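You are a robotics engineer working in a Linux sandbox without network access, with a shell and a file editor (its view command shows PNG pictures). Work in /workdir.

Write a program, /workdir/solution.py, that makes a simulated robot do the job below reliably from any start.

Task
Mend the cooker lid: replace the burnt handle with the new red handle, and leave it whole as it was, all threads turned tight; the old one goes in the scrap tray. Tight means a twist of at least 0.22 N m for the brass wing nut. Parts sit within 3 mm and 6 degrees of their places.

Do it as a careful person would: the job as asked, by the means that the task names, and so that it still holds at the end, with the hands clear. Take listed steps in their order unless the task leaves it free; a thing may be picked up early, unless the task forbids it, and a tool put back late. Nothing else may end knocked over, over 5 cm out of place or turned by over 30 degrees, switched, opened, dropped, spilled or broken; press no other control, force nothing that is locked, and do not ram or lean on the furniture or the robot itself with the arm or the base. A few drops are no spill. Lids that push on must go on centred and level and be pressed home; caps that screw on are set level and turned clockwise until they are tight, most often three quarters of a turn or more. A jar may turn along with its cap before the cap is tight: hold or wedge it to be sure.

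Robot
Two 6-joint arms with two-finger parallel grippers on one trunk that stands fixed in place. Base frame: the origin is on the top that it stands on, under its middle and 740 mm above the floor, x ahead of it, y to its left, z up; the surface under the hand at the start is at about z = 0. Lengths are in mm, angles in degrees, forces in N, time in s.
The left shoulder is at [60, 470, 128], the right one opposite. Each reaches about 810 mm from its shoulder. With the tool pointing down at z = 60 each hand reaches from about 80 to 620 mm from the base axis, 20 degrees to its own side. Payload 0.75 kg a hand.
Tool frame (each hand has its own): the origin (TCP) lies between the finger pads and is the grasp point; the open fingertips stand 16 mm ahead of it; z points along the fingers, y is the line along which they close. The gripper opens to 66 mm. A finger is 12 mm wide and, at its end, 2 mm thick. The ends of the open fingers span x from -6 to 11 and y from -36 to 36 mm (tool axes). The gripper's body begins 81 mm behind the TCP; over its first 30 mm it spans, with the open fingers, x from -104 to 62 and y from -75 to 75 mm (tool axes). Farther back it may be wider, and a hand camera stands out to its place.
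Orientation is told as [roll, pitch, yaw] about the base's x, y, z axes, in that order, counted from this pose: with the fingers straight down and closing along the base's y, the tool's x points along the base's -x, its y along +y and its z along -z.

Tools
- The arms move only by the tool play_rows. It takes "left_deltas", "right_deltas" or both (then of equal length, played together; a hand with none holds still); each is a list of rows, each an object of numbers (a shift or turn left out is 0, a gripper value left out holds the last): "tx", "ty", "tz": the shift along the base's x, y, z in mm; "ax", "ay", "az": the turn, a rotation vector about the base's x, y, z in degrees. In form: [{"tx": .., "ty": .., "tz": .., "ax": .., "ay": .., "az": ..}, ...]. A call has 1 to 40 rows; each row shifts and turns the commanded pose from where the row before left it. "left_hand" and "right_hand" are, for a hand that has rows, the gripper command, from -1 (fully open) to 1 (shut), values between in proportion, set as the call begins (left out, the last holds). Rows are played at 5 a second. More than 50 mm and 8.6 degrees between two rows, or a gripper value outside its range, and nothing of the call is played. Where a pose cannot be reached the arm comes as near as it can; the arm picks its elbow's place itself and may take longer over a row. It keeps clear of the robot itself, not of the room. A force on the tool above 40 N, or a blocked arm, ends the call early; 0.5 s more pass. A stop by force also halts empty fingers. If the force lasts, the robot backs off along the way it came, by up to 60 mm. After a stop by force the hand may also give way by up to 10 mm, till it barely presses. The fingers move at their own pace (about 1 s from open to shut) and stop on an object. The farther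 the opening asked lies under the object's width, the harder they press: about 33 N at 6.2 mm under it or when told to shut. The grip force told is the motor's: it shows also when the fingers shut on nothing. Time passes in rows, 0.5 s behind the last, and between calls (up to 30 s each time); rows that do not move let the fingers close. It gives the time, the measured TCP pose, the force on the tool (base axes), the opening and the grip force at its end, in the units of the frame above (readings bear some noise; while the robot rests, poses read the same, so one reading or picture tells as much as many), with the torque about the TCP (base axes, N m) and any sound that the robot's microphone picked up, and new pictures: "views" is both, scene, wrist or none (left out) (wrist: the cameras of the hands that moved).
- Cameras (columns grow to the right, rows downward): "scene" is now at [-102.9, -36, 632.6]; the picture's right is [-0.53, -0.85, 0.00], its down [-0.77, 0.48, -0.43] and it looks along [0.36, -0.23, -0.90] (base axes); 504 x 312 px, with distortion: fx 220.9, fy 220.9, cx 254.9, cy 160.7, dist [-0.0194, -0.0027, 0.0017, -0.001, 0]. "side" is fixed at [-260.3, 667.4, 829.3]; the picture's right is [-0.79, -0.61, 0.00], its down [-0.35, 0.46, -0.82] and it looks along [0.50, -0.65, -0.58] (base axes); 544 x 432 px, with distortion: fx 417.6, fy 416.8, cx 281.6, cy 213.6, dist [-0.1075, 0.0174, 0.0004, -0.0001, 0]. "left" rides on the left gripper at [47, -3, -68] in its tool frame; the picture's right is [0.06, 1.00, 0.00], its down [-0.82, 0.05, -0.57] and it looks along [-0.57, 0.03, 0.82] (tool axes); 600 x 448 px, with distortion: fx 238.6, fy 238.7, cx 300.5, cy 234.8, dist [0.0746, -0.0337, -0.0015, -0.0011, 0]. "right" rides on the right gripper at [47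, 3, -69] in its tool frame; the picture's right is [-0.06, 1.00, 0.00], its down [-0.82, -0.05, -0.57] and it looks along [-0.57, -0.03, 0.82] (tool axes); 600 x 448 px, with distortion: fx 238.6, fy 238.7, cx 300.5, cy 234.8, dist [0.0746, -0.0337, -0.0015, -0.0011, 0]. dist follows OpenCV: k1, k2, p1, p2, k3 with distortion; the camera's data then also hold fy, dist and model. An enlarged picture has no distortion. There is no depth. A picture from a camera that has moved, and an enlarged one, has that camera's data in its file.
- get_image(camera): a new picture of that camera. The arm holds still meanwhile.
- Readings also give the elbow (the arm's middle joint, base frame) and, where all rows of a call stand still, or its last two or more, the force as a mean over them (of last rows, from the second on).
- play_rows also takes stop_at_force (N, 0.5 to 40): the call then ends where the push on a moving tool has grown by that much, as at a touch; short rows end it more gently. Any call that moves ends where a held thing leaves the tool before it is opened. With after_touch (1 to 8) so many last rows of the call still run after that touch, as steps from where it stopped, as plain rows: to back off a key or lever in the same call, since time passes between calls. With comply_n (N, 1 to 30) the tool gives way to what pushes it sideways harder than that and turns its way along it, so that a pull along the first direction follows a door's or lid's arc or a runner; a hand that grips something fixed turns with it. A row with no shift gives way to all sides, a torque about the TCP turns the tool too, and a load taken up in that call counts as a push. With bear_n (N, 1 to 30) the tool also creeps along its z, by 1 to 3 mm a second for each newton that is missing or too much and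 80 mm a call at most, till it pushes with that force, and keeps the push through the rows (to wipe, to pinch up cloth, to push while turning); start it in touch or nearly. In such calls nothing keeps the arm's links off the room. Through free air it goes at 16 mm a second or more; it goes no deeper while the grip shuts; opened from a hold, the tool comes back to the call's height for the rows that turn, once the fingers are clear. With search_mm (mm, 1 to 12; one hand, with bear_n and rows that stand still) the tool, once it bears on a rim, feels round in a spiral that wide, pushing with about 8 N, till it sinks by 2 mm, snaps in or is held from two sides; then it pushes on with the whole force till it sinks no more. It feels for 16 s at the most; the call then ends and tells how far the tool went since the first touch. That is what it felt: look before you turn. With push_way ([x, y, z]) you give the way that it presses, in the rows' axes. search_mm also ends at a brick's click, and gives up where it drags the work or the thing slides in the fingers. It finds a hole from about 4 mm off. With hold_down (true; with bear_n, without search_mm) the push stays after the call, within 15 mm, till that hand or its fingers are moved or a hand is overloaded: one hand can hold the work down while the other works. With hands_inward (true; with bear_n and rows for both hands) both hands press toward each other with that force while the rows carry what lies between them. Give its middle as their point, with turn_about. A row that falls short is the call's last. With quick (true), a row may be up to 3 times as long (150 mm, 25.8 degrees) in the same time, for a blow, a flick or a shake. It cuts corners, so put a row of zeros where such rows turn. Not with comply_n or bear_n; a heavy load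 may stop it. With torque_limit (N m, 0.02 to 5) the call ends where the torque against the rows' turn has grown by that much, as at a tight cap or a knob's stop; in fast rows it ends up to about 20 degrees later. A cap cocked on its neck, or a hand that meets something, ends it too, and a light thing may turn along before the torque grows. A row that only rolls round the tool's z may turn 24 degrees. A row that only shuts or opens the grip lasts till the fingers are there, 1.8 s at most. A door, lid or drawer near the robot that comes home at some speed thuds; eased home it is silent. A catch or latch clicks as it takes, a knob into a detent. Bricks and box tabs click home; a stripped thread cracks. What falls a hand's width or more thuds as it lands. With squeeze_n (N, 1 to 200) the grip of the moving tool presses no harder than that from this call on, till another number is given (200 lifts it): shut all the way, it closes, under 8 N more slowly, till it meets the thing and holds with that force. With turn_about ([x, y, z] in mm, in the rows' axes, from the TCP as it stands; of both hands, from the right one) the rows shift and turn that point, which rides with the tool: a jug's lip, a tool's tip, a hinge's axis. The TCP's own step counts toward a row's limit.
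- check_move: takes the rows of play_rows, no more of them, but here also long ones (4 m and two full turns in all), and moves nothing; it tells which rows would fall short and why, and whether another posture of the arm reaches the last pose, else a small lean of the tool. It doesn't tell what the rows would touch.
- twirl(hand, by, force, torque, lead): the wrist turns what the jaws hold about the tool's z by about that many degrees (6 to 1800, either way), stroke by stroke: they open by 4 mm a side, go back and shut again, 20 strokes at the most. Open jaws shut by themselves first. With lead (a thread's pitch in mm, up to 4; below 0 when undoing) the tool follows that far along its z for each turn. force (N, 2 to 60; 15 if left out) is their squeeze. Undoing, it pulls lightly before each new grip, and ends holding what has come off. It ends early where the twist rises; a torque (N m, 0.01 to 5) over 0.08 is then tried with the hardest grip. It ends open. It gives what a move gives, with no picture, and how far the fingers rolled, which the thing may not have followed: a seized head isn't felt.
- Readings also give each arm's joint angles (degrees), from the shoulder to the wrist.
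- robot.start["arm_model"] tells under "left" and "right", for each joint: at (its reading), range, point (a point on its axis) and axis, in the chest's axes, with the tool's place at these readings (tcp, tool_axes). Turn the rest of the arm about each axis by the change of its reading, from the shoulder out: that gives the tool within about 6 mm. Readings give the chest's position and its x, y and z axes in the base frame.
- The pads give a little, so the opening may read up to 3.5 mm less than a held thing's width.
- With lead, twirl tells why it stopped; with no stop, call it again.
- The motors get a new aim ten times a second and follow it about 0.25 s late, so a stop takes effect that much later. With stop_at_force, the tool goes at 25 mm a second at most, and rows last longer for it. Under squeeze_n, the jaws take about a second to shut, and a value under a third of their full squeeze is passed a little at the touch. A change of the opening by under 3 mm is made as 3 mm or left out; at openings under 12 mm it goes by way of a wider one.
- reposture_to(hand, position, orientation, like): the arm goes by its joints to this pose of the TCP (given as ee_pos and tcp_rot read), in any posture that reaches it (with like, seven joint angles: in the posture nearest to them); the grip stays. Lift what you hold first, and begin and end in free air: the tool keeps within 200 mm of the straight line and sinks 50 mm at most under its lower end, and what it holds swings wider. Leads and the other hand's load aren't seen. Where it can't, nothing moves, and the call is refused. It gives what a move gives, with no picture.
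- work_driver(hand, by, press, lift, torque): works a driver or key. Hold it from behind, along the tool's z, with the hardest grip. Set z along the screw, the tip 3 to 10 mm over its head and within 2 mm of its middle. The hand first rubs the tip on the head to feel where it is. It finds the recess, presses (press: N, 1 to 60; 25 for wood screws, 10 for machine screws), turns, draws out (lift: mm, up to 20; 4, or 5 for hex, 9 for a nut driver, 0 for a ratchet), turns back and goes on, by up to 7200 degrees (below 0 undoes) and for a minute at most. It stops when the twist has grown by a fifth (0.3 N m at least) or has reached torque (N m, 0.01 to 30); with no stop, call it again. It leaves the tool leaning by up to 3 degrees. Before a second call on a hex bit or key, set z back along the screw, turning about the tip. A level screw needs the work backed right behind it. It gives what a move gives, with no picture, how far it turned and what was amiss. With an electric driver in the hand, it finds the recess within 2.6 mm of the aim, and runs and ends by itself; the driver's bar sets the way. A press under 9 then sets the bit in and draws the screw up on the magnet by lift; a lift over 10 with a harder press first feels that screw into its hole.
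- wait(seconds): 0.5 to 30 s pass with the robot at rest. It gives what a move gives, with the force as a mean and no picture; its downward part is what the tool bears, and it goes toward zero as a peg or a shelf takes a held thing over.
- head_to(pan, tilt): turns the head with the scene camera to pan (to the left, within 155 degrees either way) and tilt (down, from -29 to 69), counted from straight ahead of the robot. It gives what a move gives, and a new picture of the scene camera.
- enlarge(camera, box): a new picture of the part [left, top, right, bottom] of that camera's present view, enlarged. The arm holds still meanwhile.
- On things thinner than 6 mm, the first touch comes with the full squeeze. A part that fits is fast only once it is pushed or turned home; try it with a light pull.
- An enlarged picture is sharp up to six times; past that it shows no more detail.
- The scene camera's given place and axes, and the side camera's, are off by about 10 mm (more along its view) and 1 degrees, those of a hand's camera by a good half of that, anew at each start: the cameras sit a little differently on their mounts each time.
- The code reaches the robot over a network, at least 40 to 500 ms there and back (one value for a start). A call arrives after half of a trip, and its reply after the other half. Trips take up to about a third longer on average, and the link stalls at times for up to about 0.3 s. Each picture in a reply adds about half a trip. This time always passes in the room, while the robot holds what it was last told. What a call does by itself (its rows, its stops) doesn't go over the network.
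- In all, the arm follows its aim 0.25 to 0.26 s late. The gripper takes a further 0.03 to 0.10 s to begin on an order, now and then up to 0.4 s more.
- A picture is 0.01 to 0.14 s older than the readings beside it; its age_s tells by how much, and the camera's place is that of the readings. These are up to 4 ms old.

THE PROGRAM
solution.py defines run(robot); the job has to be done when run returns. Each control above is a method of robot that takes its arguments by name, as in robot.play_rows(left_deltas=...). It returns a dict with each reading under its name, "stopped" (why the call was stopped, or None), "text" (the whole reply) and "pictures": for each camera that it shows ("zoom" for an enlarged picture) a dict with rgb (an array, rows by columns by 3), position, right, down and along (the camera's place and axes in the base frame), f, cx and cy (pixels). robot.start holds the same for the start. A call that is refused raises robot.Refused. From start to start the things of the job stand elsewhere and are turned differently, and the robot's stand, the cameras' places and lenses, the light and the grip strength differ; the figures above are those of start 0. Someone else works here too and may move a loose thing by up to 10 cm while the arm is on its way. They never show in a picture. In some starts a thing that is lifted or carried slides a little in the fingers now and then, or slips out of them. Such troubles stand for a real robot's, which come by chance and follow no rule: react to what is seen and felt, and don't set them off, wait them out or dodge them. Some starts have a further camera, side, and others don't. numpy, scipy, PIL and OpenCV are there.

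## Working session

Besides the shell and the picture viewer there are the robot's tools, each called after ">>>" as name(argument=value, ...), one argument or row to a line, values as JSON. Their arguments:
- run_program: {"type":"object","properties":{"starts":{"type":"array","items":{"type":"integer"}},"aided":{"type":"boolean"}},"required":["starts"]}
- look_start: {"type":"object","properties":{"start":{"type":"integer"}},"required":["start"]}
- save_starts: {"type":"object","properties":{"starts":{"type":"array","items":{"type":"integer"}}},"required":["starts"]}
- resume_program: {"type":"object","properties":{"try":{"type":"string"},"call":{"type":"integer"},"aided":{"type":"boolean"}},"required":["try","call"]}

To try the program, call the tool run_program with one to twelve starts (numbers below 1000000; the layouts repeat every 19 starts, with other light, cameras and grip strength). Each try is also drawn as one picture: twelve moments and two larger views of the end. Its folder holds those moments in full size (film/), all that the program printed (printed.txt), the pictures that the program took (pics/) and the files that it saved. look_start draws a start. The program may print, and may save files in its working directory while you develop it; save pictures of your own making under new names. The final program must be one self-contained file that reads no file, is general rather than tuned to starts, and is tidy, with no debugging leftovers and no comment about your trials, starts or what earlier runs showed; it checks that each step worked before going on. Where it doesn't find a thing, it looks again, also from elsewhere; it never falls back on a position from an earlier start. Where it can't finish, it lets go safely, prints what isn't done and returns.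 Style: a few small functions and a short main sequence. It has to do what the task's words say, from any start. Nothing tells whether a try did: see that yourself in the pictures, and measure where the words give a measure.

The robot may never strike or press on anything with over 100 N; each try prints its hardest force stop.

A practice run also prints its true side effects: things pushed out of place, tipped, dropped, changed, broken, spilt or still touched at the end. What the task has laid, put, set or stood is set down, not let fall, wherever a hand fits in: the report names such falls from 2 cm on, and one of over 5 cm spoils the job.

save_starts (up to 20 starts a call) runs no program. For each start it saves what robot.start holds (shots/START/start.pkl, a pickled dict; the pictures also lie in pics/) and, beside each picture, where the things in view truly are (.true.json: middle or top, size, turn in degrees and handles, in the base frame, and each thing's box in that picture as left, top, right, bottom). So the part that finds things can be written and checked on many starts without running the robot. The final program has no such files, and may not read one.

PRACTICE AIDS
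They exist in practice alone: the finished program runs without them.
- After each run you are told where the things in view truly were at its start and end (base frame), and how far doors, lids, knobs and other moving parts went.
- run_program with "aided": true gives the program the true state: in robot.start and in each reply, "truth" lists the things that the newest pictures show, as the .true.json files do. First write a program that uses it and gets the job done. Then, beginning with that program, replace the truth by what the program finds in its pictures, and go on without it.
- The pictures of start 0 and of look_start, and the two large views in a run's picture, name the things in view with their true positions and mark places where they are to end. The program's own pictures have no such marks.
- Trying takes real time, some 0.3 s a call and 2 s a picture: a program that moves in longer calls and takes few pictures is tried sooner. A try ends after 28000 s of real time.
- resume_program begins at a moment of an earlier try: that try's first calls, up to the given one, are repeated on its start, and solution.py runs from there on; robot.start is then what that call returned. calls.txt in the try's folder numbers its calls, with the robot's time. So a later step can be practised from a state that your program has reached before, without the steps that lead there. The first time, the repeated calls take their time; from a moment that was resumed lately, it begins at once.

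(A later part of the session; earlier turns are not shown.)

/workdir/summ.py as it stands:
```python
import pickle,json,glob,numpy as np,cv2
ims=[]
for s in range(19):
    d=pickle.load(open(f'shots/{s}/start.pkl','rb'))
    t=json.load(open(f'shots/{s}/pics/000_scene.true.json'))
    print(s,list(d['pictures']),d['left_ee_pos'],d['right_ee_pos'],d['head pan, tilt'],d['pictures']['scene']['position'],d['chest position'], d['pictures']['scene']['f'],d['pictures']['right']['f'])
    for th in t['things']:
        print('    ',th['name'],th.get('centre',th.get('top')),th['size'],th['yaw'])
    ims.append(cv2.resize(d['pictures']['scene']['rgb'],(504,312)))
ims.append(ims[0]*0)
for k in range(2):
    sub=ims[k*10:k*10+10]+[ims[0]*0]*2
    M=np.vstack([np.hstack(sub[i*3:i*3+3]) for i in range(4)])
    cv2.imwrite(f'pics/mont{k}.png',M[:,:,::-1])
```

View /workdir/pics/mont0.png

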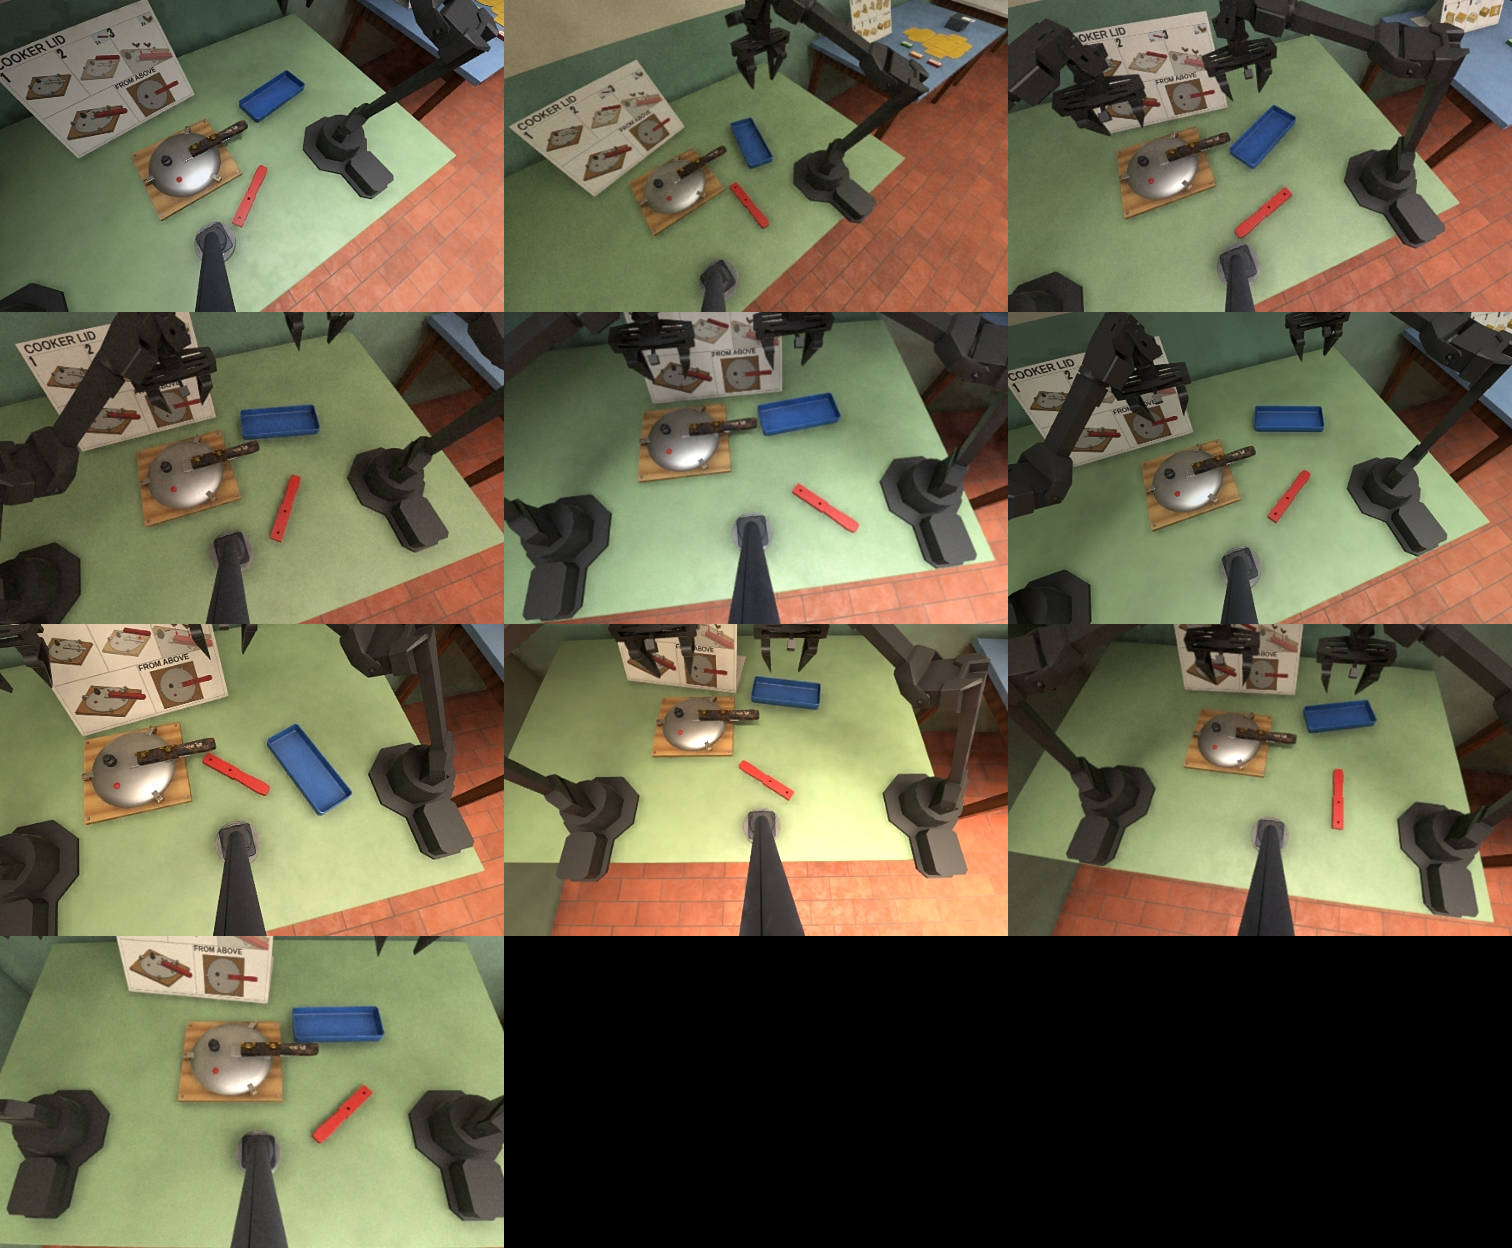

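View /workdir/pics/mont1.png

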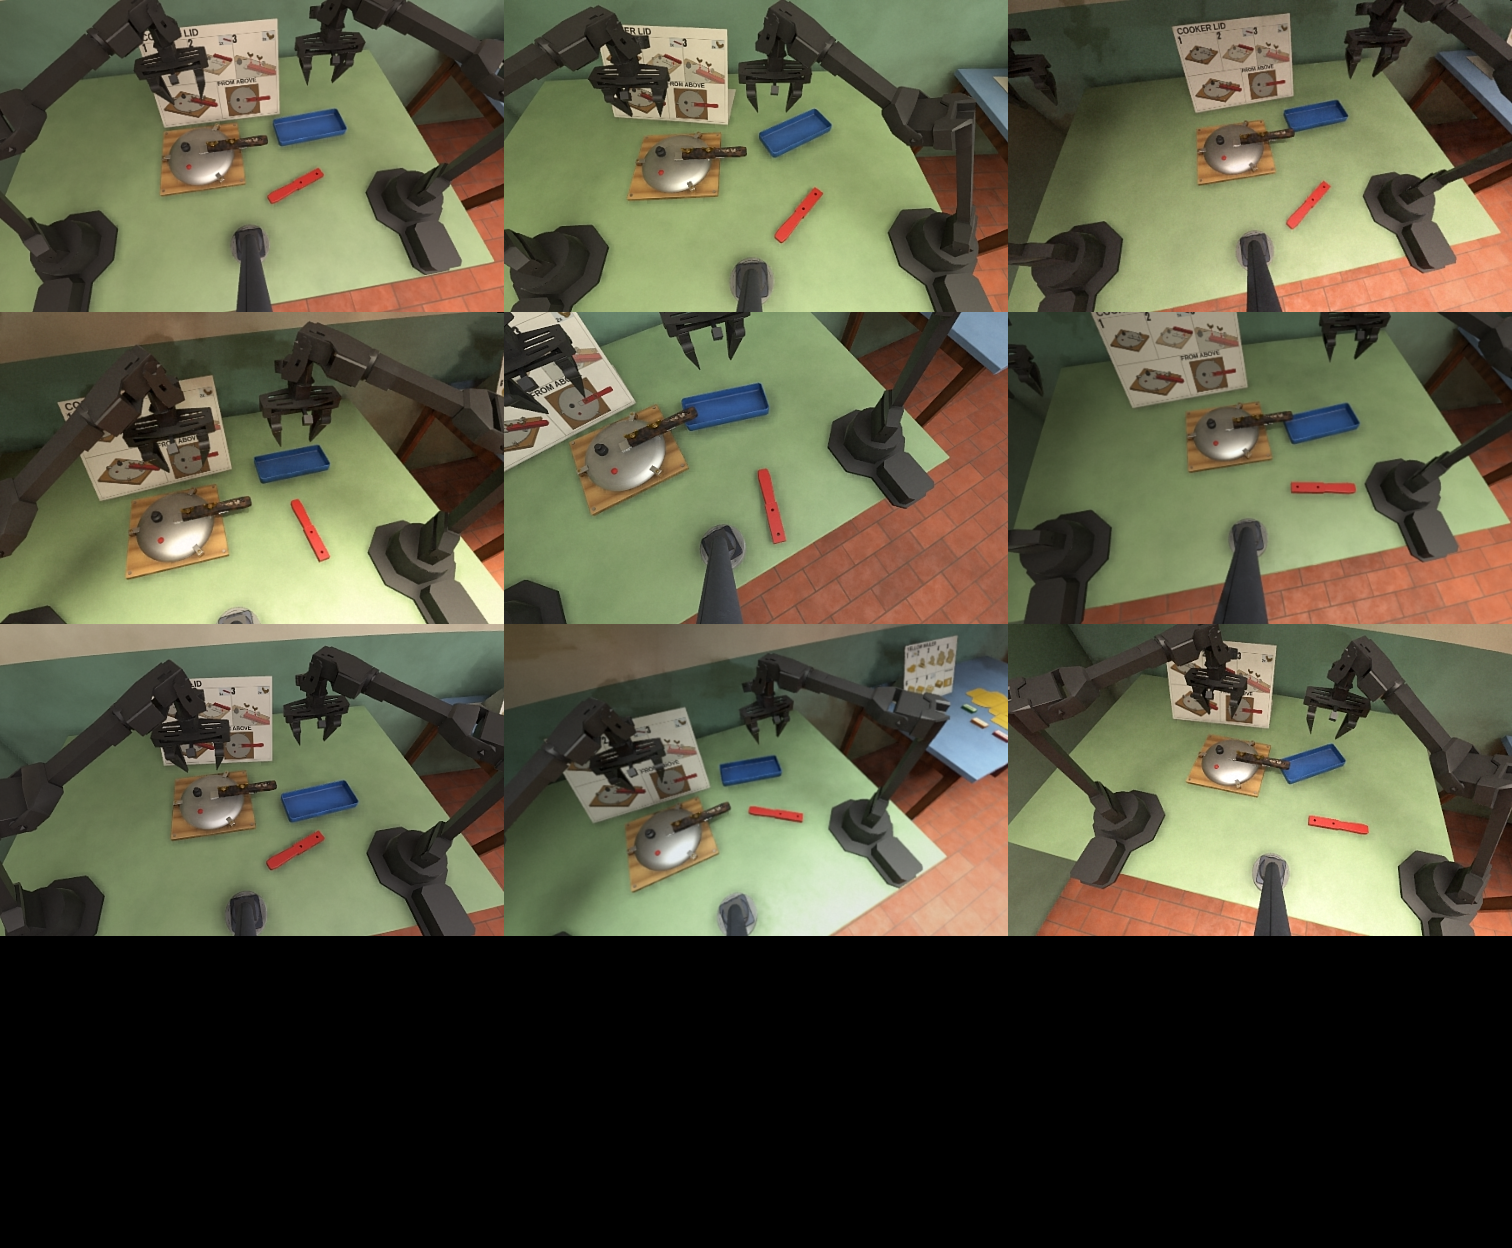

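```bash
cd /workdir; cat > solution.py <<'E'
import numpy as np, cv2, os, sys
from scipy.spatial.transform import Rotation as Rot
R0=np.diag([-1.,1,-1])
def pose(r,h):
    return np.array(r[h+'_ee_pos'],float), Rot.from_euler('xyz',r[h+'_tcp_rot'],degrees=True).as_matrix()@R0
def rows(dp,dr,n=None):
    n=n or max(1,int(np.ceil(max(np.linalg.norm(dp)/40,np.linalg.norm(dr)/8))))
    return [dict(tx=dp[0]/n,ty=dp[1]/n,tz=dp[2]/n,ax=dr[0]/n,ay=dr[1]/n,az=dr[2]/n) for _ in range(n)]
def run(robot):
    print(os.getcwd(), os.listdir('.'), os.path.exists('/workdir/summ.py'), dir(robot))
    r=robot.start
    print(r.get('truth'))
    z=robot.enlarge(camera='scene',box=[0,0,200,160])
    print(z['text']); print({k:v for k,v in z['pictures']['zoom'].items() if k!='rgb'}, z['pictures']['zoom']['rgb'].shape)
    z=robot.enlarge(camera='side',box=[100,130,270,290])
    z=robot.enlarge(camera='side',box=[220,210,350,320])
    def go(p,rpy,views='none'):
        nonlocal r
        p0,Ra=pose(r,'right')
        Rb=Rot.from_euler('xyz',rpy,degrees=True).as_matrix()@R0
        dr=Rot.from_matrix(Rb@Ra.T).as_rotvec(degrees=True)
        r=robot.play_rows(right_deltas=rows(np.array(p)-p0,dr)+[{},{}],views=views)
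        print('GO',p,rpy); print(r['text'])
    go([250,-135,200],[0,0,0],'both')
    robot.enlarge(camera='right',box=[200,100,400,250])
    go([250,-135,130],[0,0,0],'both')
    robot.enlarge(camera='right',box=[200,100,400,250])
    go([250,-135,130],[0,0,0],'none')
    go([250,-135,130],[0,0,0],'none')
    go([250,-135,130],[0,0,90],'both')
    robot.enlarge(camera='right',box=[200,100,400,250])
    go([130,-190,130],[0,0,33],'both')
    robot.enlarge(camera='right',box=[150,20,450,250])
    print(robot.check_move(right_deltas=[dict(az=-170)])['text'])
E
```

```text
(no output)
```

>>> run_program(
  starts=[0],
  aided=true,
)

```text
start 0: the program ran to its end; ended at 15 s after 14 calls; force stops 0; side effects: none; picture: runs/002_start0/film.png
truly, at the start (base frame, mm): red handle middle [64.0, -147.0, 8.0], turned -57.0 degrees; brass wing nut middle [250.0, -75.0, 76.0], turned -90.0 degrees; brass wing nut middle [250.0, -135.0, 76.0], turned -90.0 degrees; burnt handle middle [250.0, -152.0, 58.0], turned -90.0 degrees; scrap top [331.0, -407.0, 4.0], turned -81.0 degrees; scrap tray middle [331.0, -407.0, 15.0], turned -81.0 degrees
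truly, at the end (base frame, mm): red handle middle [64.0, -147.0, 8.0], turned -57.0 degrees; brass wing nut middle [250.0, -75.0, 76.0], turned -90.0 degrees; brass wing nut middle [250.0, -135.0, 76.0], turned -90.0 degrees; burnt handle middle [250.0, -152.0, 58.0], turned -90.0 degrees; scrap top [331.0, -407.0, 4.0], turned -81.0 degrees; scrap tray middle [331.0, -407.0, 15.0], turned -81.0 degrees
0.0, -4.0, 0.0, 99.2, -0.1, 85.4, -0.2]
left_elbow: [99.0, 470.1, 431.0]
right_ee_pos: [249.1, -135.1, 126.3]
right_tcp_rot: [0.0, 0.2, 0.1]
right_wrist_force: [0.9, 1.4, 0.4]
right_mean force: [0.82, 1.35, 1.16]
right_torque: [-0.04, 0.03, -0.03]
right_gripper_width: 66.0
right_grasp_force: 0.0
right_joint angles: [60.4, 7.8, 0.0, 100.0, 0.2, 72.4, 60.2]
right_elbow: [109.1, -382.9, 417.1]
right joints allow a turn about the tool's z of: [110.0, -230.0]
chest position: [0.0, -0.1, 128.0]
chest axes: [[1.0, 0.0, 0.0], [0.0, 1.0, 0.0], [0.0, 0.0, 1.0]]
head pan, tilt: [-32.2, 64.8]
GO [250, -135, 130] [0, 0, 90]
time: 11.7
left_ee_pos: [395.4, 470.1, 204.3]
left_tcp_rot: [0.1, 0.5, -0.2]
left_wrist_force: [-0.5, 0.5, 0.6]
left_mean force: [0.27, -0.31, -0.07]
left_torque: [-0.02, 0.01, 0.02]
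left_gripper_width: 66.0
left_grasp_force: 0.0
left_joint angles: [0.0, -4.0, 0.0, 99.2, -0.1, 85.4, -0.2]
left_elbow: [99.0, 470.1, 431.0]
right_ee_pos: [248.8, -137.4, 129.2]
right_tcp_rot: [1.1, 0.6, 89.6]
right_wrist_force: [-1.3, -2.9, -1.6]
right_mean force: [-1.22, -2.31, -1.0]
right_torque: [0.1, -0.07, 0.0]
right_gripper_width: 66.0
right_grasp_force: 0.0
right_joint angles: [60.1, 7.8, 0.0, 99.4, 0.7, 73.9, -29.8]
right_elbow: [110.0, -384.0, 416.8]
right joints allow a turn about the tool's z of: [200.0, -140.0]
chest position: [0.0, -0.1, 128.0]
chest axes: [[1.0, 0.0, 0.0], [0.0, 1.0, 0.0], [0.0, 0.0, 1.0]]
head pan, tilt: [-32.2, 64.8]
GO [130, -190, 130] [0, 0, 33]
time: 14.8
left_ee_pos: [395.5, 470.0, 204.4]
left_tcp_rot: [0.0, 0.5, -0.2]
left_wrist_force: [-0.1, -0.3, -0.7]
left_mean force: [0.09, 0.1, -0.16]
left_torque: [0.01, 0.01, 0.02]
left_gripper_width: 66.0
left_grasp_force: 0.1
left_joint angles: [0.0, -4.0, 0.0, 99.2, 0.0, 85.4, -0.2]
left_elbow: [99.0, 470.1, 431.0]
right_ee_pos: [133.2, -187.6, 129.0]
right_tcp_rot: [-1.6, 0.4, 33.3]
right_wrist_force: [1.0, 3.2, -0.4]
right_mean force: [1.35, 3.63, 0.67]
right_torque: [-0.07, 0.05, 0.03]
right_gripper_width: 66.0
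right_grasp_force: 0.1
right_joint angles: [76.1, -8.3, 0.0, 118.8, -0.9, 70.9, 43.0]
right_elbow: [64.0, -455.2, 434.0]
right joints allow a turn about the tool's z of: [130.0, -210.0]
chest position: [0.0, -0.1, 128.0]
chest axes: [[1.0, 0.0, 0.0], [0.0, 1.0, 0.0], [0.0, 0.0, 1.0]]
head pan, tilt: [-32.2, 64.8]
right hand would fall short: row 1 (row 1: joint 6 at its end (1 is at the shoulder); short by 2.0 mm and 37.0 degrees; another posture of the arm reaches the last pose)
```

```bash
cd /workdir; ls -R runs/002_start0; cat runs/002_start0/calls.txt; head -c 6000 runs/002_start0/printed.txt; grep -E "GO|right_ee_pos|right_tcp_rot|right_mean|^time" runs/002_start0/printed.txt
```

```text
runs/002_start0:
calls.txt
film
film.png
pics
printed.txt
solution.py

runs/002_start0/film:
00_0s.png
01_0s.png
02_3s.png
03_3s.png
04_5s.png
05_5s.png
06_12s.png
07_12s.png
08_15s.png
09_15s.png
10_15s.png
11_15s.png

runs/002_start0/pics:
000_left.json
000_left.png
000_right.json
000_right.png
000_scene.json
000_scene.png
000_side.json
000_side.png
001_zoom.json
001_zoom.png
002_zoom.json
002_zoom.png
003_zoom.json
003_zoom.png
004_right.json
004_right.png
004_scene.json
004_scene.png
005_zoom.json
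005_zoom.png
006_right.json
006_right.png
006_scene.json
006_scene.png
007_zoom.json
007_zoom.png
010_right.json
010_right.png
010_scene.json
010_scene.png
011_zoom.json
011_zoom.png
012_right.json
012_right.png
012_scene.json
012_scene.png
013_zoom.json
013_zoom.png
1 0.1 s enlarge
2 0.4 s enlarge
3 0.6 s enlarge
4 3.4 s play_rows
5 3.7 s enlarge
6 5.2 s play_rows
7 5.6 s enlarge
8 6.9 s play_rows
9 8.2 s play_rows
10 11.7 s play_rows
11 12.0 s enlarge
12 14.8 s play_rows
13 15.1 s enlarge
14 15.3 s check_move
/workdir/runs/002_start0 ['.link', 'solution.py', 'printed.txt', 'pics'] True ['Refused', '__class__', '__delattr__', '__dict__', '__dir__', '__doc__', '__eq__', '__firstlineno__', '__format__', '__ge__', '__getattr__', '__getattribute__', '__getstate__', '__gt__', '__hash__', '__init__', '__init_subclass__', '__le__', '__lt__', '__module__', '__ne__', '__new__', '__reduce__', '__reduce_ex__', '__repr__', '__setattr__', '__sizeof__', '__static_attributes__', '__str__', '__subclasshook__', '__weakref__', '_answer', '_n', 'start']
[{'name': 'red handle', 'centre': [64.0, -147.0, 8.0], 'size': [190.0, 32.0, 16.0], 'yaw': -57.0, 'tilt': 0, 'foot_top_z': [0.0, 16.0]}, {'name': 'brass wing nut', 'centre': [250.0, -75.0, 76.0], 'size': [36.0, 14.0, 20.0], 'yaw': -90.0, 'tilt': 0, 'foot_top_z': [66.0, 86.0]}, {'name': 'brass wing nut', 'centre': [250.0, -135.0, 76.0], 'size': [36.0, 14.0, 20.0], 'yaw': -90.0, 'tilt': 0, 'foot_top_z': [66.0, 86.0]}, {'name': 'burnt handle', 'centre': [250.0, -152.0, 58.0], 'size': [190.0, 32.0, 16.0], 'yaw': -90.0, 'tilt': 0, 'foot_top_z': [50.0, 66.0]}, {'name': 'scrap', 'top': [331.0, -407.0, 4.0], 'size': [234.0, 94.0], 'yaw': -81.0}, {'name': 'scrap tray', 'centre': [331.0, -407.0, 15.0], 'size': [240.0, 100.0, 30.0], 'yaw': -81.0, 'tilt':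 0, 'foot_top_z': [0.0, 30.0]}]
1.84 times; it has an f, cx and cy of its own
{'position': array([-103. ,  -35.9,  632.6]), 'right': array([-0.5334, -0.8459,  0.    ]), 'down': array([-0.7652,  0.4825, -0.4262]), 'along': array([ 0.3605, -0.2273, -0.9046]), 'f': 407.1, 'cx': 508.6, 'cy': 313.8, 'age_s': 0.038} (313, 504, 3)
GO [250, -135, 200] [0, 0, 0]
time: 3.4
left_ee_pos: [395.3, 470.2, 204.2]
left_tcp_rot: [0.1, 0.6, -0.2]
left_wrist_force: [0.5, 0.6, -0.3]
left_mean force: [0.17, 0.33, -0.14]
left_torque: [0.04, 0.04, -0.01]
left_gripper_width: 66.0
left_grasp_force: 0.1
left_joint angles: [0.0, -4.0, 0.0, 99.2, -0.1, 85.4, -0.2]
left_elbow: [99.0, 470.1, 431.0]
right_ee_pos: [248.2, -140.4, 198.0]
right_tcp_rot: [-0.7, -0.1, -0.1]
right_wrist_force: [-1.6, -4.2, -0.8]
right_mean force: [-1.61, -3.23, -1.48]
right_torque: [-0.11, 0.08, 0.03]
right_gripper_width: 66.0
right_grasp_force: 0.1
right_joint angles: [60.5, 4.4, 0.0, 90.4, -0.4, 85.8, 60.6]
right_elbow: [101.0, -398.0, 423.1]
right joints allow a turn about the tool's z of: [110.0, -230.0]
chest position: [0.0, -0.1, 128.0]
chest axes: [[1.0, 0.0, 0.0], [0.0, 1.0, 0.0], [0.0, 0.0, 1.0]]
head pan, tilt: [-32.2, 64.8]
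GO [250, -135, 130] [0, 0, 0]
time: 5.2
left_ee_pos: [395.4, 470.2, 204.2]
left_tcp_rot: [0.1, 0.6, -0.2]
left_wrist_force: [0.2, -0.1, -1.1]
left_mean force: [0.1, -0.19, -0.02]
left_torque: [0.04, 0.01, 0.0]
left_gripper_width: 66.0
left_grasp_force: 0.0
left_joint angles: [0.0, -4.0, 0.0, 99.2, -0.1, 85.4, -0.2]
left_elbow: [99.0, 470.1, 431.0]
right_ee_pos: [251.6, -131.1, 134.4]
right_tcp_rot: [0.3, -0.4, -0.2]
right_wrist_force: [1.0, 0.1, 0.5]
right_mean force: [0.22, 0.33, 1.48]
right_torque: [-0.13, 0.05, 0.0]
right_gripper_width: 66.0
right_grasp_force: 0.1
right_joint angles: [60.6, 7.8, 0.0, 98.3, -0.1, 73.5, 60.8]
right_elbow: [109.1, -382.9, 417.1]
right joints allow a turn about the tool's z of: [110.0, -230.0]
chest position: [0.0, -0.1, 128.0]
chest axes: [[1.0, 0.0, 0.0], [0.0, 1.0, 0.0], [0.0, 0.0, 1.0]]
head pan, tilt: [-32.2, 64.8]
GO [250, -135, 130] [0, 0, 0]
time: 6.9
left_ee_pos: [395.4, 470.1, 204.3]
left_tcp_rot: [0.1, 0.6, -0.2]
left_wrist_force: [-0.3, 0.1, 0.4]
left_mean force: [0.15, 0.2, -0.06]
left_torque: [0.04, 0.03, 0.0]
left_gripper_width: 66.0
left_grasp_force: 0.0
left_joint angles: [0.0, -4.0, 0.0, 99.2, -0.1, 85.4, -0.2]
left_elbow: [99.0, 470.1, 431.0]
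right_ee_pos: [248.8, -133.7, 128.6]
right_tcp_rot: [0.0, 0.2, 0.3]
right_wrist_force: [-0.2, 0.9, 1.8]
right_mean force: [0.6, 1.2, 1.47]
right_torque: [-0.11, 0.06, 0.03]
right_gripper_width: 66.0
right_grasp_force: 0.1
right_joint angles: [60.6, 7.8, 0.0, 99.5, 0.2, 72.8, 60.2]
right_elbow: [109.1, -382.9, 417.1]
right joints allow a turn about the tool's z of: [110.0, -230.0]
chest position: [0.0, -0.1, 128.0]
chest axes: [[1.0, 0.0, 0.0], [0.0, 1.0, 0.0], [0.0, 0.0, 1.0]]
head pan, tilt: [-32.2, 64.8]
GO [250, -135, 130] [0, 0, 0]
time: 8.2
left_ee_pos: [395.4, 470.1, 204.3]
left_tcp_rot: [0.1, 0.6, -0.2]
left_wrist_force: [0.8, 0.1, -0.5]
left_mean force: [-0.16, -0.05, -0.03]
left_torque: [0.03, -0.02, -0.04]
left_gripper_width: 66.0
left_grasp_force: 0.0
left_joint angles: [0.0, -4.0, 0.0, 99.2, -0.1, 85.4, -0.2]
left_elbow: [99.0, 470.1, 431.0]
right_ee_pos: [249.1, -135.1, 126.3]
right_tcp_rot: [0.0, 0.2, 0.1]
right_wrist_force: [0.9, 1.4, 0.4]
right_mean force: [0.82, 1.35, 1.16]
right_torque: [-0.04, 0.03, -0.03]
right_gripper_width: 66.0
right_grasp_force: 0.0
right_joint angles: [60.4, 7.8, 0.0, 100.0, 0.2, 72.4, 60.2]
right_elbow: [109.1, -382.9, 417.1]
right joints allow a turn about the tool's z of: [110.0, -230.0]
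chest position: [0.0, -0.1, 128.0]
chest axes: [[1.0, 0.0, 0.0], [0.0, 1.0, 0.0], [0.0, 0.0, 1.0]]
head pan, tilt: [-32.2, 64.8]
GO [250, -135, 130] [0, 0, 90]
time: 11.7
left_ee_pos: [395.4, 470.1, 204.3]
left_tcp_rot: [0.1, 0.5, -0.2]
left_wrist_force: [-0.5, 0.5, 0.6]
left_mean force: [0.27, -0.31, -0.07]
left_torque: [-0.02, 0.01, 0.02]
left_gripper_width: 66.0
left_grasp_force: 0.0
left_joint angles: [0.0, -4.0, 0.0, 99.2, -0.1, 85.4, -0.2]
left_elbow: [99.0, 470.1, 431.0]
right_ee_pos: [248.8, -137.4, 129.2]
right_tcp_rot: [1.1, 0.6, 89.6]
right_wrist_force: [-1.3, -2.9, -1.6]
right_mean force: [-1.22, -2.31, -1.0]
right_torque: [0.1, -0.07, 0.0]
right_gripper_width: 66.0
right_grasp_force: 0.0
right_joint angles: [60.1, 7.8, 0.0, 99.4, 0.7, 73.9, -29.8]
right_elbow: [110.0, -384.0, 416.8]
right joints allow a turn about the tool's z of: [200.0, -140.0]
chest position: [0.0, -0.1, 128.0]
chest axes: [[1.0, 0.0, 0.0], [0.0, 1.0, 0.0], [0.0, 0.0, 1.0]]
head pan, tilt: [-32.2, 64.8]
GO [130, -190, 130] [0, 0, 33]
time: 14.8
leftGO [250, -135, 200] [0, 0, 0]
time: 3.4
right_ee_pos: [248.2, -140.4, 198.0]
right_tcp_rot: [-0.7, -0.1, -0.1]
right_mean force: [-1.61, -3.23, -1.48]
GO [250, -135, 130] [0, 0, 0]
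time: 5.2
right_ee_pos: [251.6, -131.1, 134.4]
right_tcp_rot: [0.3, -0.4, -0.2]
right_mean force: [0.22, 0.33, 1.48]
GO [250, -135, 130] [0, 0, 0]
time: 6.9
right_ee_pos: [248.8, -133.7, 128.6]
right_tcp_rot: [0.0, 0.2, 0.3]
right_mean force: [0.6, 1.2, 1.47]
GO [250, -135, 130] [0, 0, 0]
time: 8.2
right_ee_pos: [249.1, -135.1, 126.3]
right_tcp_rot: [0.0, 0.2, 0.1]
right_mean force: [0.82, 1.35, 1.16]
GO [250, -135, 130] [0, 0, 90]
time: 11.7
right_ee_pos: [248.8, -137.4, 129.2]
right_tcp_rot: [1.1, 0.6, 89.6]
right_mean force: [-1.22, -2.31, -1.0]
GO [130, -190, 130] [0, 0, 33]
time: 14.8
right_ee_pos: [133.2, -187.6, 129.0]
right_tcp_rot: [-1.6, 0.4, 33.3]
right_mean force: [1.35, 3.63, 0.67]
```

View /workdir/runs/002_start0/film.png

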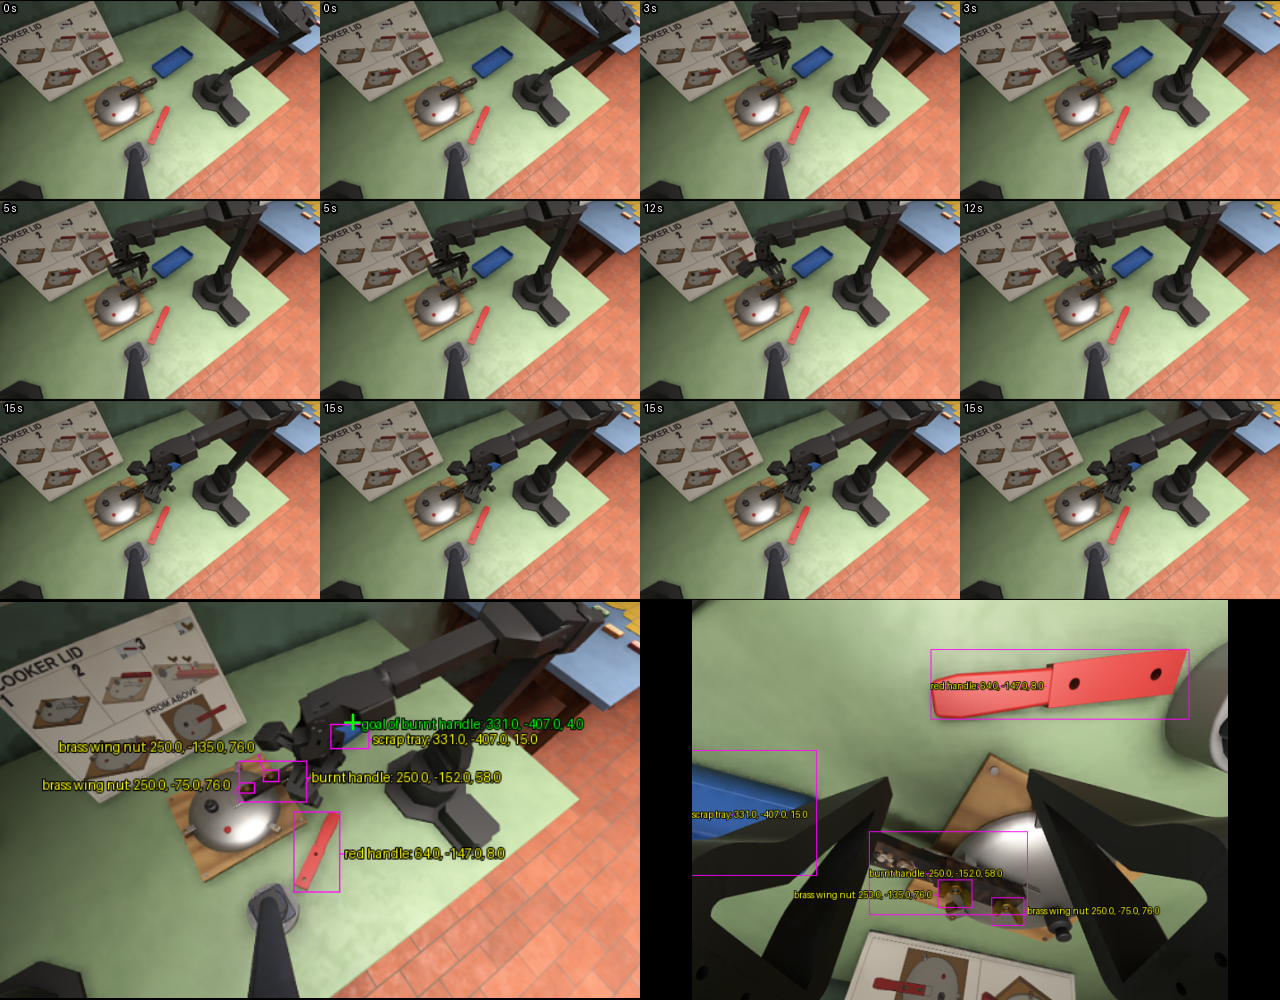

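```bash
cd /workdir; cat > mont.py <<'E'
import sys,cv2,numpy as np
out=sys.argv[1]; cols=int(sys.argv[2]); W=int(sys.argv[3]); fs=sys.argv[4:]
ims=[]
for f in fs:
    im=cv2.imread(f)
    H=int(W*448/600)
    s=min(W/im.shape[1],H/im.shape[0])
    im=cv2.resize(im,None,fx=s,fy=s,interpolation=cv2.INTER_CUBIC if s>1 else cv2.INTER_AREA)
    c=np.zeros((H,W,3),np.uint8); c[:im.shape[0],:im.shape[1]]=im[:H,:W]
    cv2.putText(c,'/'.join(f.split('/')[-3::2]),(3,14),0,0.45,(0,255,255),1)
    ims.append(c)
while len(ims)%cols: ims.append(ims[0]*0)
cv2.imwrite(out,np.vstack([np.hstack(ims[i:i+cols]) for i in range(0,len(ims),cols)]))
E
P=runs/002_start0/pics; python3 mont.py pics/m.png 2 800 $P/001_zoom.png $P/002_zoom.png $P/003_zoom.png $P/005_zoom.png;  python3 mont.py pics/m2.png 3 600 $P/004_right.png $P/006_right.png $P/007_zoom.png $P/010_right.png $P/011_zoom.png $P/013_zoom.png; cat $P/007_zoom.json $P/006_right.json
```

```text
{"position": [203.9, -128.9, 201.4], "right": [0.0655, 0.9979, 0.0058], "down": [0.8131, -0.0568, 0.5793], "along": [0.5784, -0.0332, -0.8151], "f": 724.2, "cx": 301.0, "cy": 400.4, "age_s": 0.041}{"position": [203.9, -128.9, 201.5], "right": [0.0655, 0.9978, 0.006], "down": [0.813, -0.0569, 0.5794], "along": [0.5786, -0.0331, -0.815], "f": 238.6, "cx": 300.5, "cy": 234.8, "fy": 238.7, "dist": [0.0746, -0.0337, -0.0015, -0.0011, 0], "model": "radial", "age_s": 0.043}
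```

View /workdir/pics/m.png

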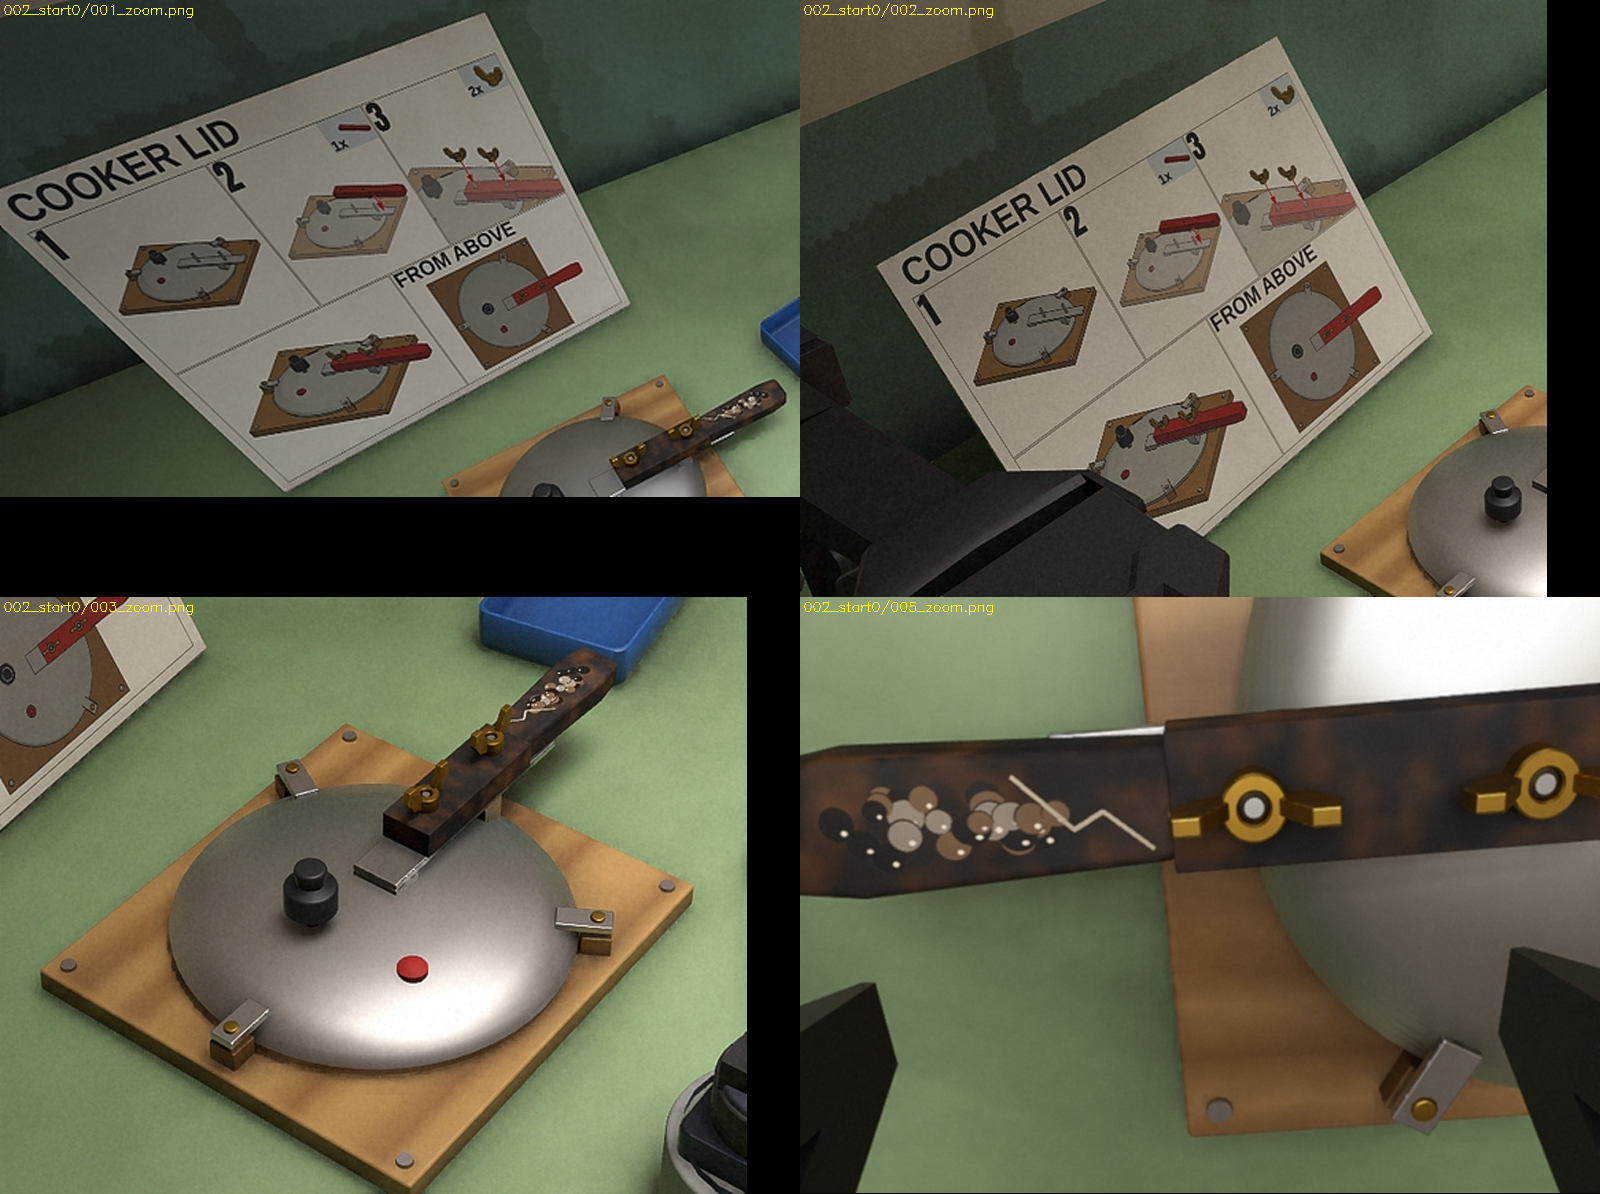

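View /workdir/pics/m2.png

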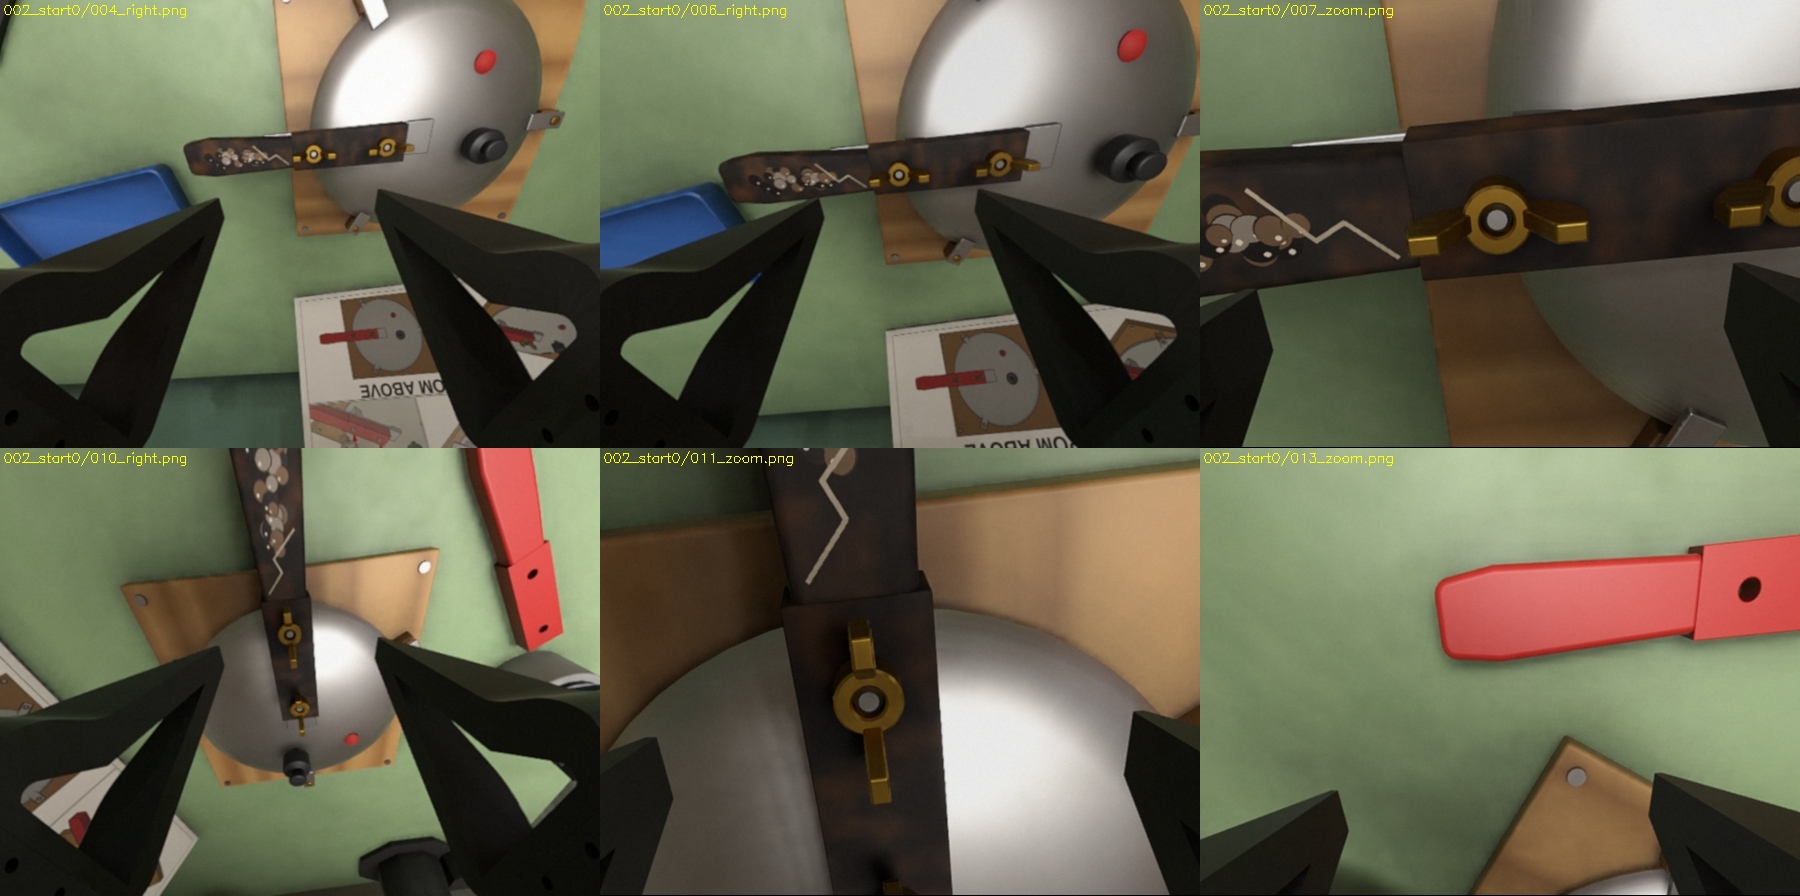

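```bash
cd /workdir; cat > dev.py <<'E'
import numpy as np, cv2, pickle
from scipy.spatial.transform import Rotation as Rot
np.set_printoptions(precision=2,suppress=True,linewidth=160)
R0=np.diag([-1.,1,-1])
def rpy(r,p,y): return Rot.from_euler('xyz',[r,p,y],degrees=True).as_matrix()@R0
def rv(v): return Rot.from_rotvec(np.asarray(v,float),degrees=True).as_matrix()
def lg(R): return Rot.from_matrix(R).as_rotvec(degrees=True)
def pose(r,h): return np.array(r[h+'_ee_pos'],float), rpy(*r[h+'_tcp_rot'])
class Dev:
    def __init__(s,robot):
        s.robot=robot; s.r=robot.start; s.log=[]; s.n=0
        s.cmd={h:list(pose(s.r,h)) for h in('left','right')}
        s.rec('start',{},s.r)
    def rec(s,name,kw,r,tag=None):
        s.log.append(dict(n=s.n,name=name,kw=kw,tag=tag,cmd={h:(s.cmd[h][0].copy(),s.cmd[h][1].copy()) for h in s.cmd},
            r={k:v for k,v in r.items()}))
    def call(s,name,tag=None,**kw):
        r=getattr(s.robot,name)(**kw); s.n+=1
        if 'right_ee_pos' in r: s.r=r
        s.rec(name,kw,r,tag); return r
    def save(s): pickle.dump(s.log,open('log.pkl','wb'))
    def path(s,h,pts,grip=None,tag=None,**kw):
        p0,Ra=s.cmd[h]; rows=[]
        for p,R in pts:
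            d=np.array(p)-p0; a=lg(R@Ra.T)
            rows.append(dict(tx=d[0],ty=d[1],tz=d[2],ax=a[0],ay=a[1],az=a[2])); p0,Ra=np.array(p,float),R
        s.cmd[h]=[p0,Ra]
        if grip is not None: kw[h+'_hand']=grip
        return s.call('play_rows',tag=tag,**{h+'_deltas':rows},**kw)
    def go(s,h,p=None,R=None,grip=None,step=40,astep=8,hold=1,**kw):
        p0,Ra=s.cmd[h]
        p=p0 if p is None else np.array(p,float); R=Ra if R is None else R
        a=lg(R@Ra.T); n=max(1,int(np.ceil(max(np.linalg.norm(p-p0)/step,np.linalg.norm(a)/astep))))
        pts=[(p0+(p-p0)*(i+1)/n,rv(a*(i+1)/n)@Ra) for i in range(n)]+[(p,R)]*hold
        return s.path(h,pts,grip=grip,**kw)
    def show(s,h,t=''):
        r=s.r
        print(t,'#%d t=%.0f'%(s.n,r['time']),r[h+'_ee_pos'],r[h+'_tcp_rot'],'F',r[h+'_wrist_force'],'T',r[h+'_torque'],'w',r[h+'_gripper_width'],r[h+'_grasp_force'],r['stopped'])
def project(pic,P):
    P=np.atleast_2d(P)-pic['position']; R=np.array([pic['right'],pic['down'],pic['along']])
    K=np.array([[pic['f'],0,pic['cx']],[0,pic.get('fy',pic['f']),pic['cy']],[0,0,1]])
    return cv2.projectPoints((P@R.T).reshape(-1,1,3),np.zeros(3),np.zeros(3),K,np.array(pic.get('dist',np.zeros(5)),float))[0].reshape(-1,2)
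def rays(pic,uv):
    K=np.array([[pic['f'],0,pic['cx']],[0,pic.get('fy',pic['f']),pic['cy']],[0,0,1]])
    x=cv2.undistortPointsIter(np.array(uv,float).reshape(-1,1,2),K,np.array(pic.get('dist',np.zeros(5)),float),None,None,(3,30,1e-9)).reshape(-1,2)
    return np.c_[x,np.ones(len(x))]
E
cat > solution.py <<'E'
import sys; sys.path.insert(0,'/workdir')
from dev import *
def run(robot):
    d=Dev(robot); h='right'
    d.go(h,[250,-250,260],rpy(0,0,0))
    for g in (-1,-0.5,0,0.5,1):
        d.go(h,grip=g,hold=6,views='wrist',tag='finger'); d.show(h,'g%.1f'%g)
        d.call('enlarge',camera=h,box=[200,130,400,280],tag='finger')
    d.go(h,grip=-1,hold=4)
    views=[([250,-60,260],(0,0,0)),([300,-60,300],(0,0,0)),([330,-60,220],(0,15,0)),([250,-105,160],(0,0,0)),([250,-105,160],(0,0,45)),([250,-60,220],(0,0,90)),([250,-135,160],(0,0,90)),
       ([250,-10,200],(-10,0,90)),([250,-105,200],(0,0,135)),([220,-75,200],(0,0,180)),([250,-135,200],(0,0,90)),([250,-135,200],(0,0,0)),([250,-100,200],(0,0,-45)),([250,-100,200],(0,0,-90)),([250,-100,200],(0,0,0))]
    for p,a in views:
        d.go(h,p,rpy(*a),hold=2,views='wrist',tag='lid'); d.show(h)
        for b in ([0,0,300,224],[300,0,600,224],[150,112,450,336]):
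            d.call('enlarge',camera=h,box=b,tag='lid')
    d.save()
E
```

```text
(no output)
```

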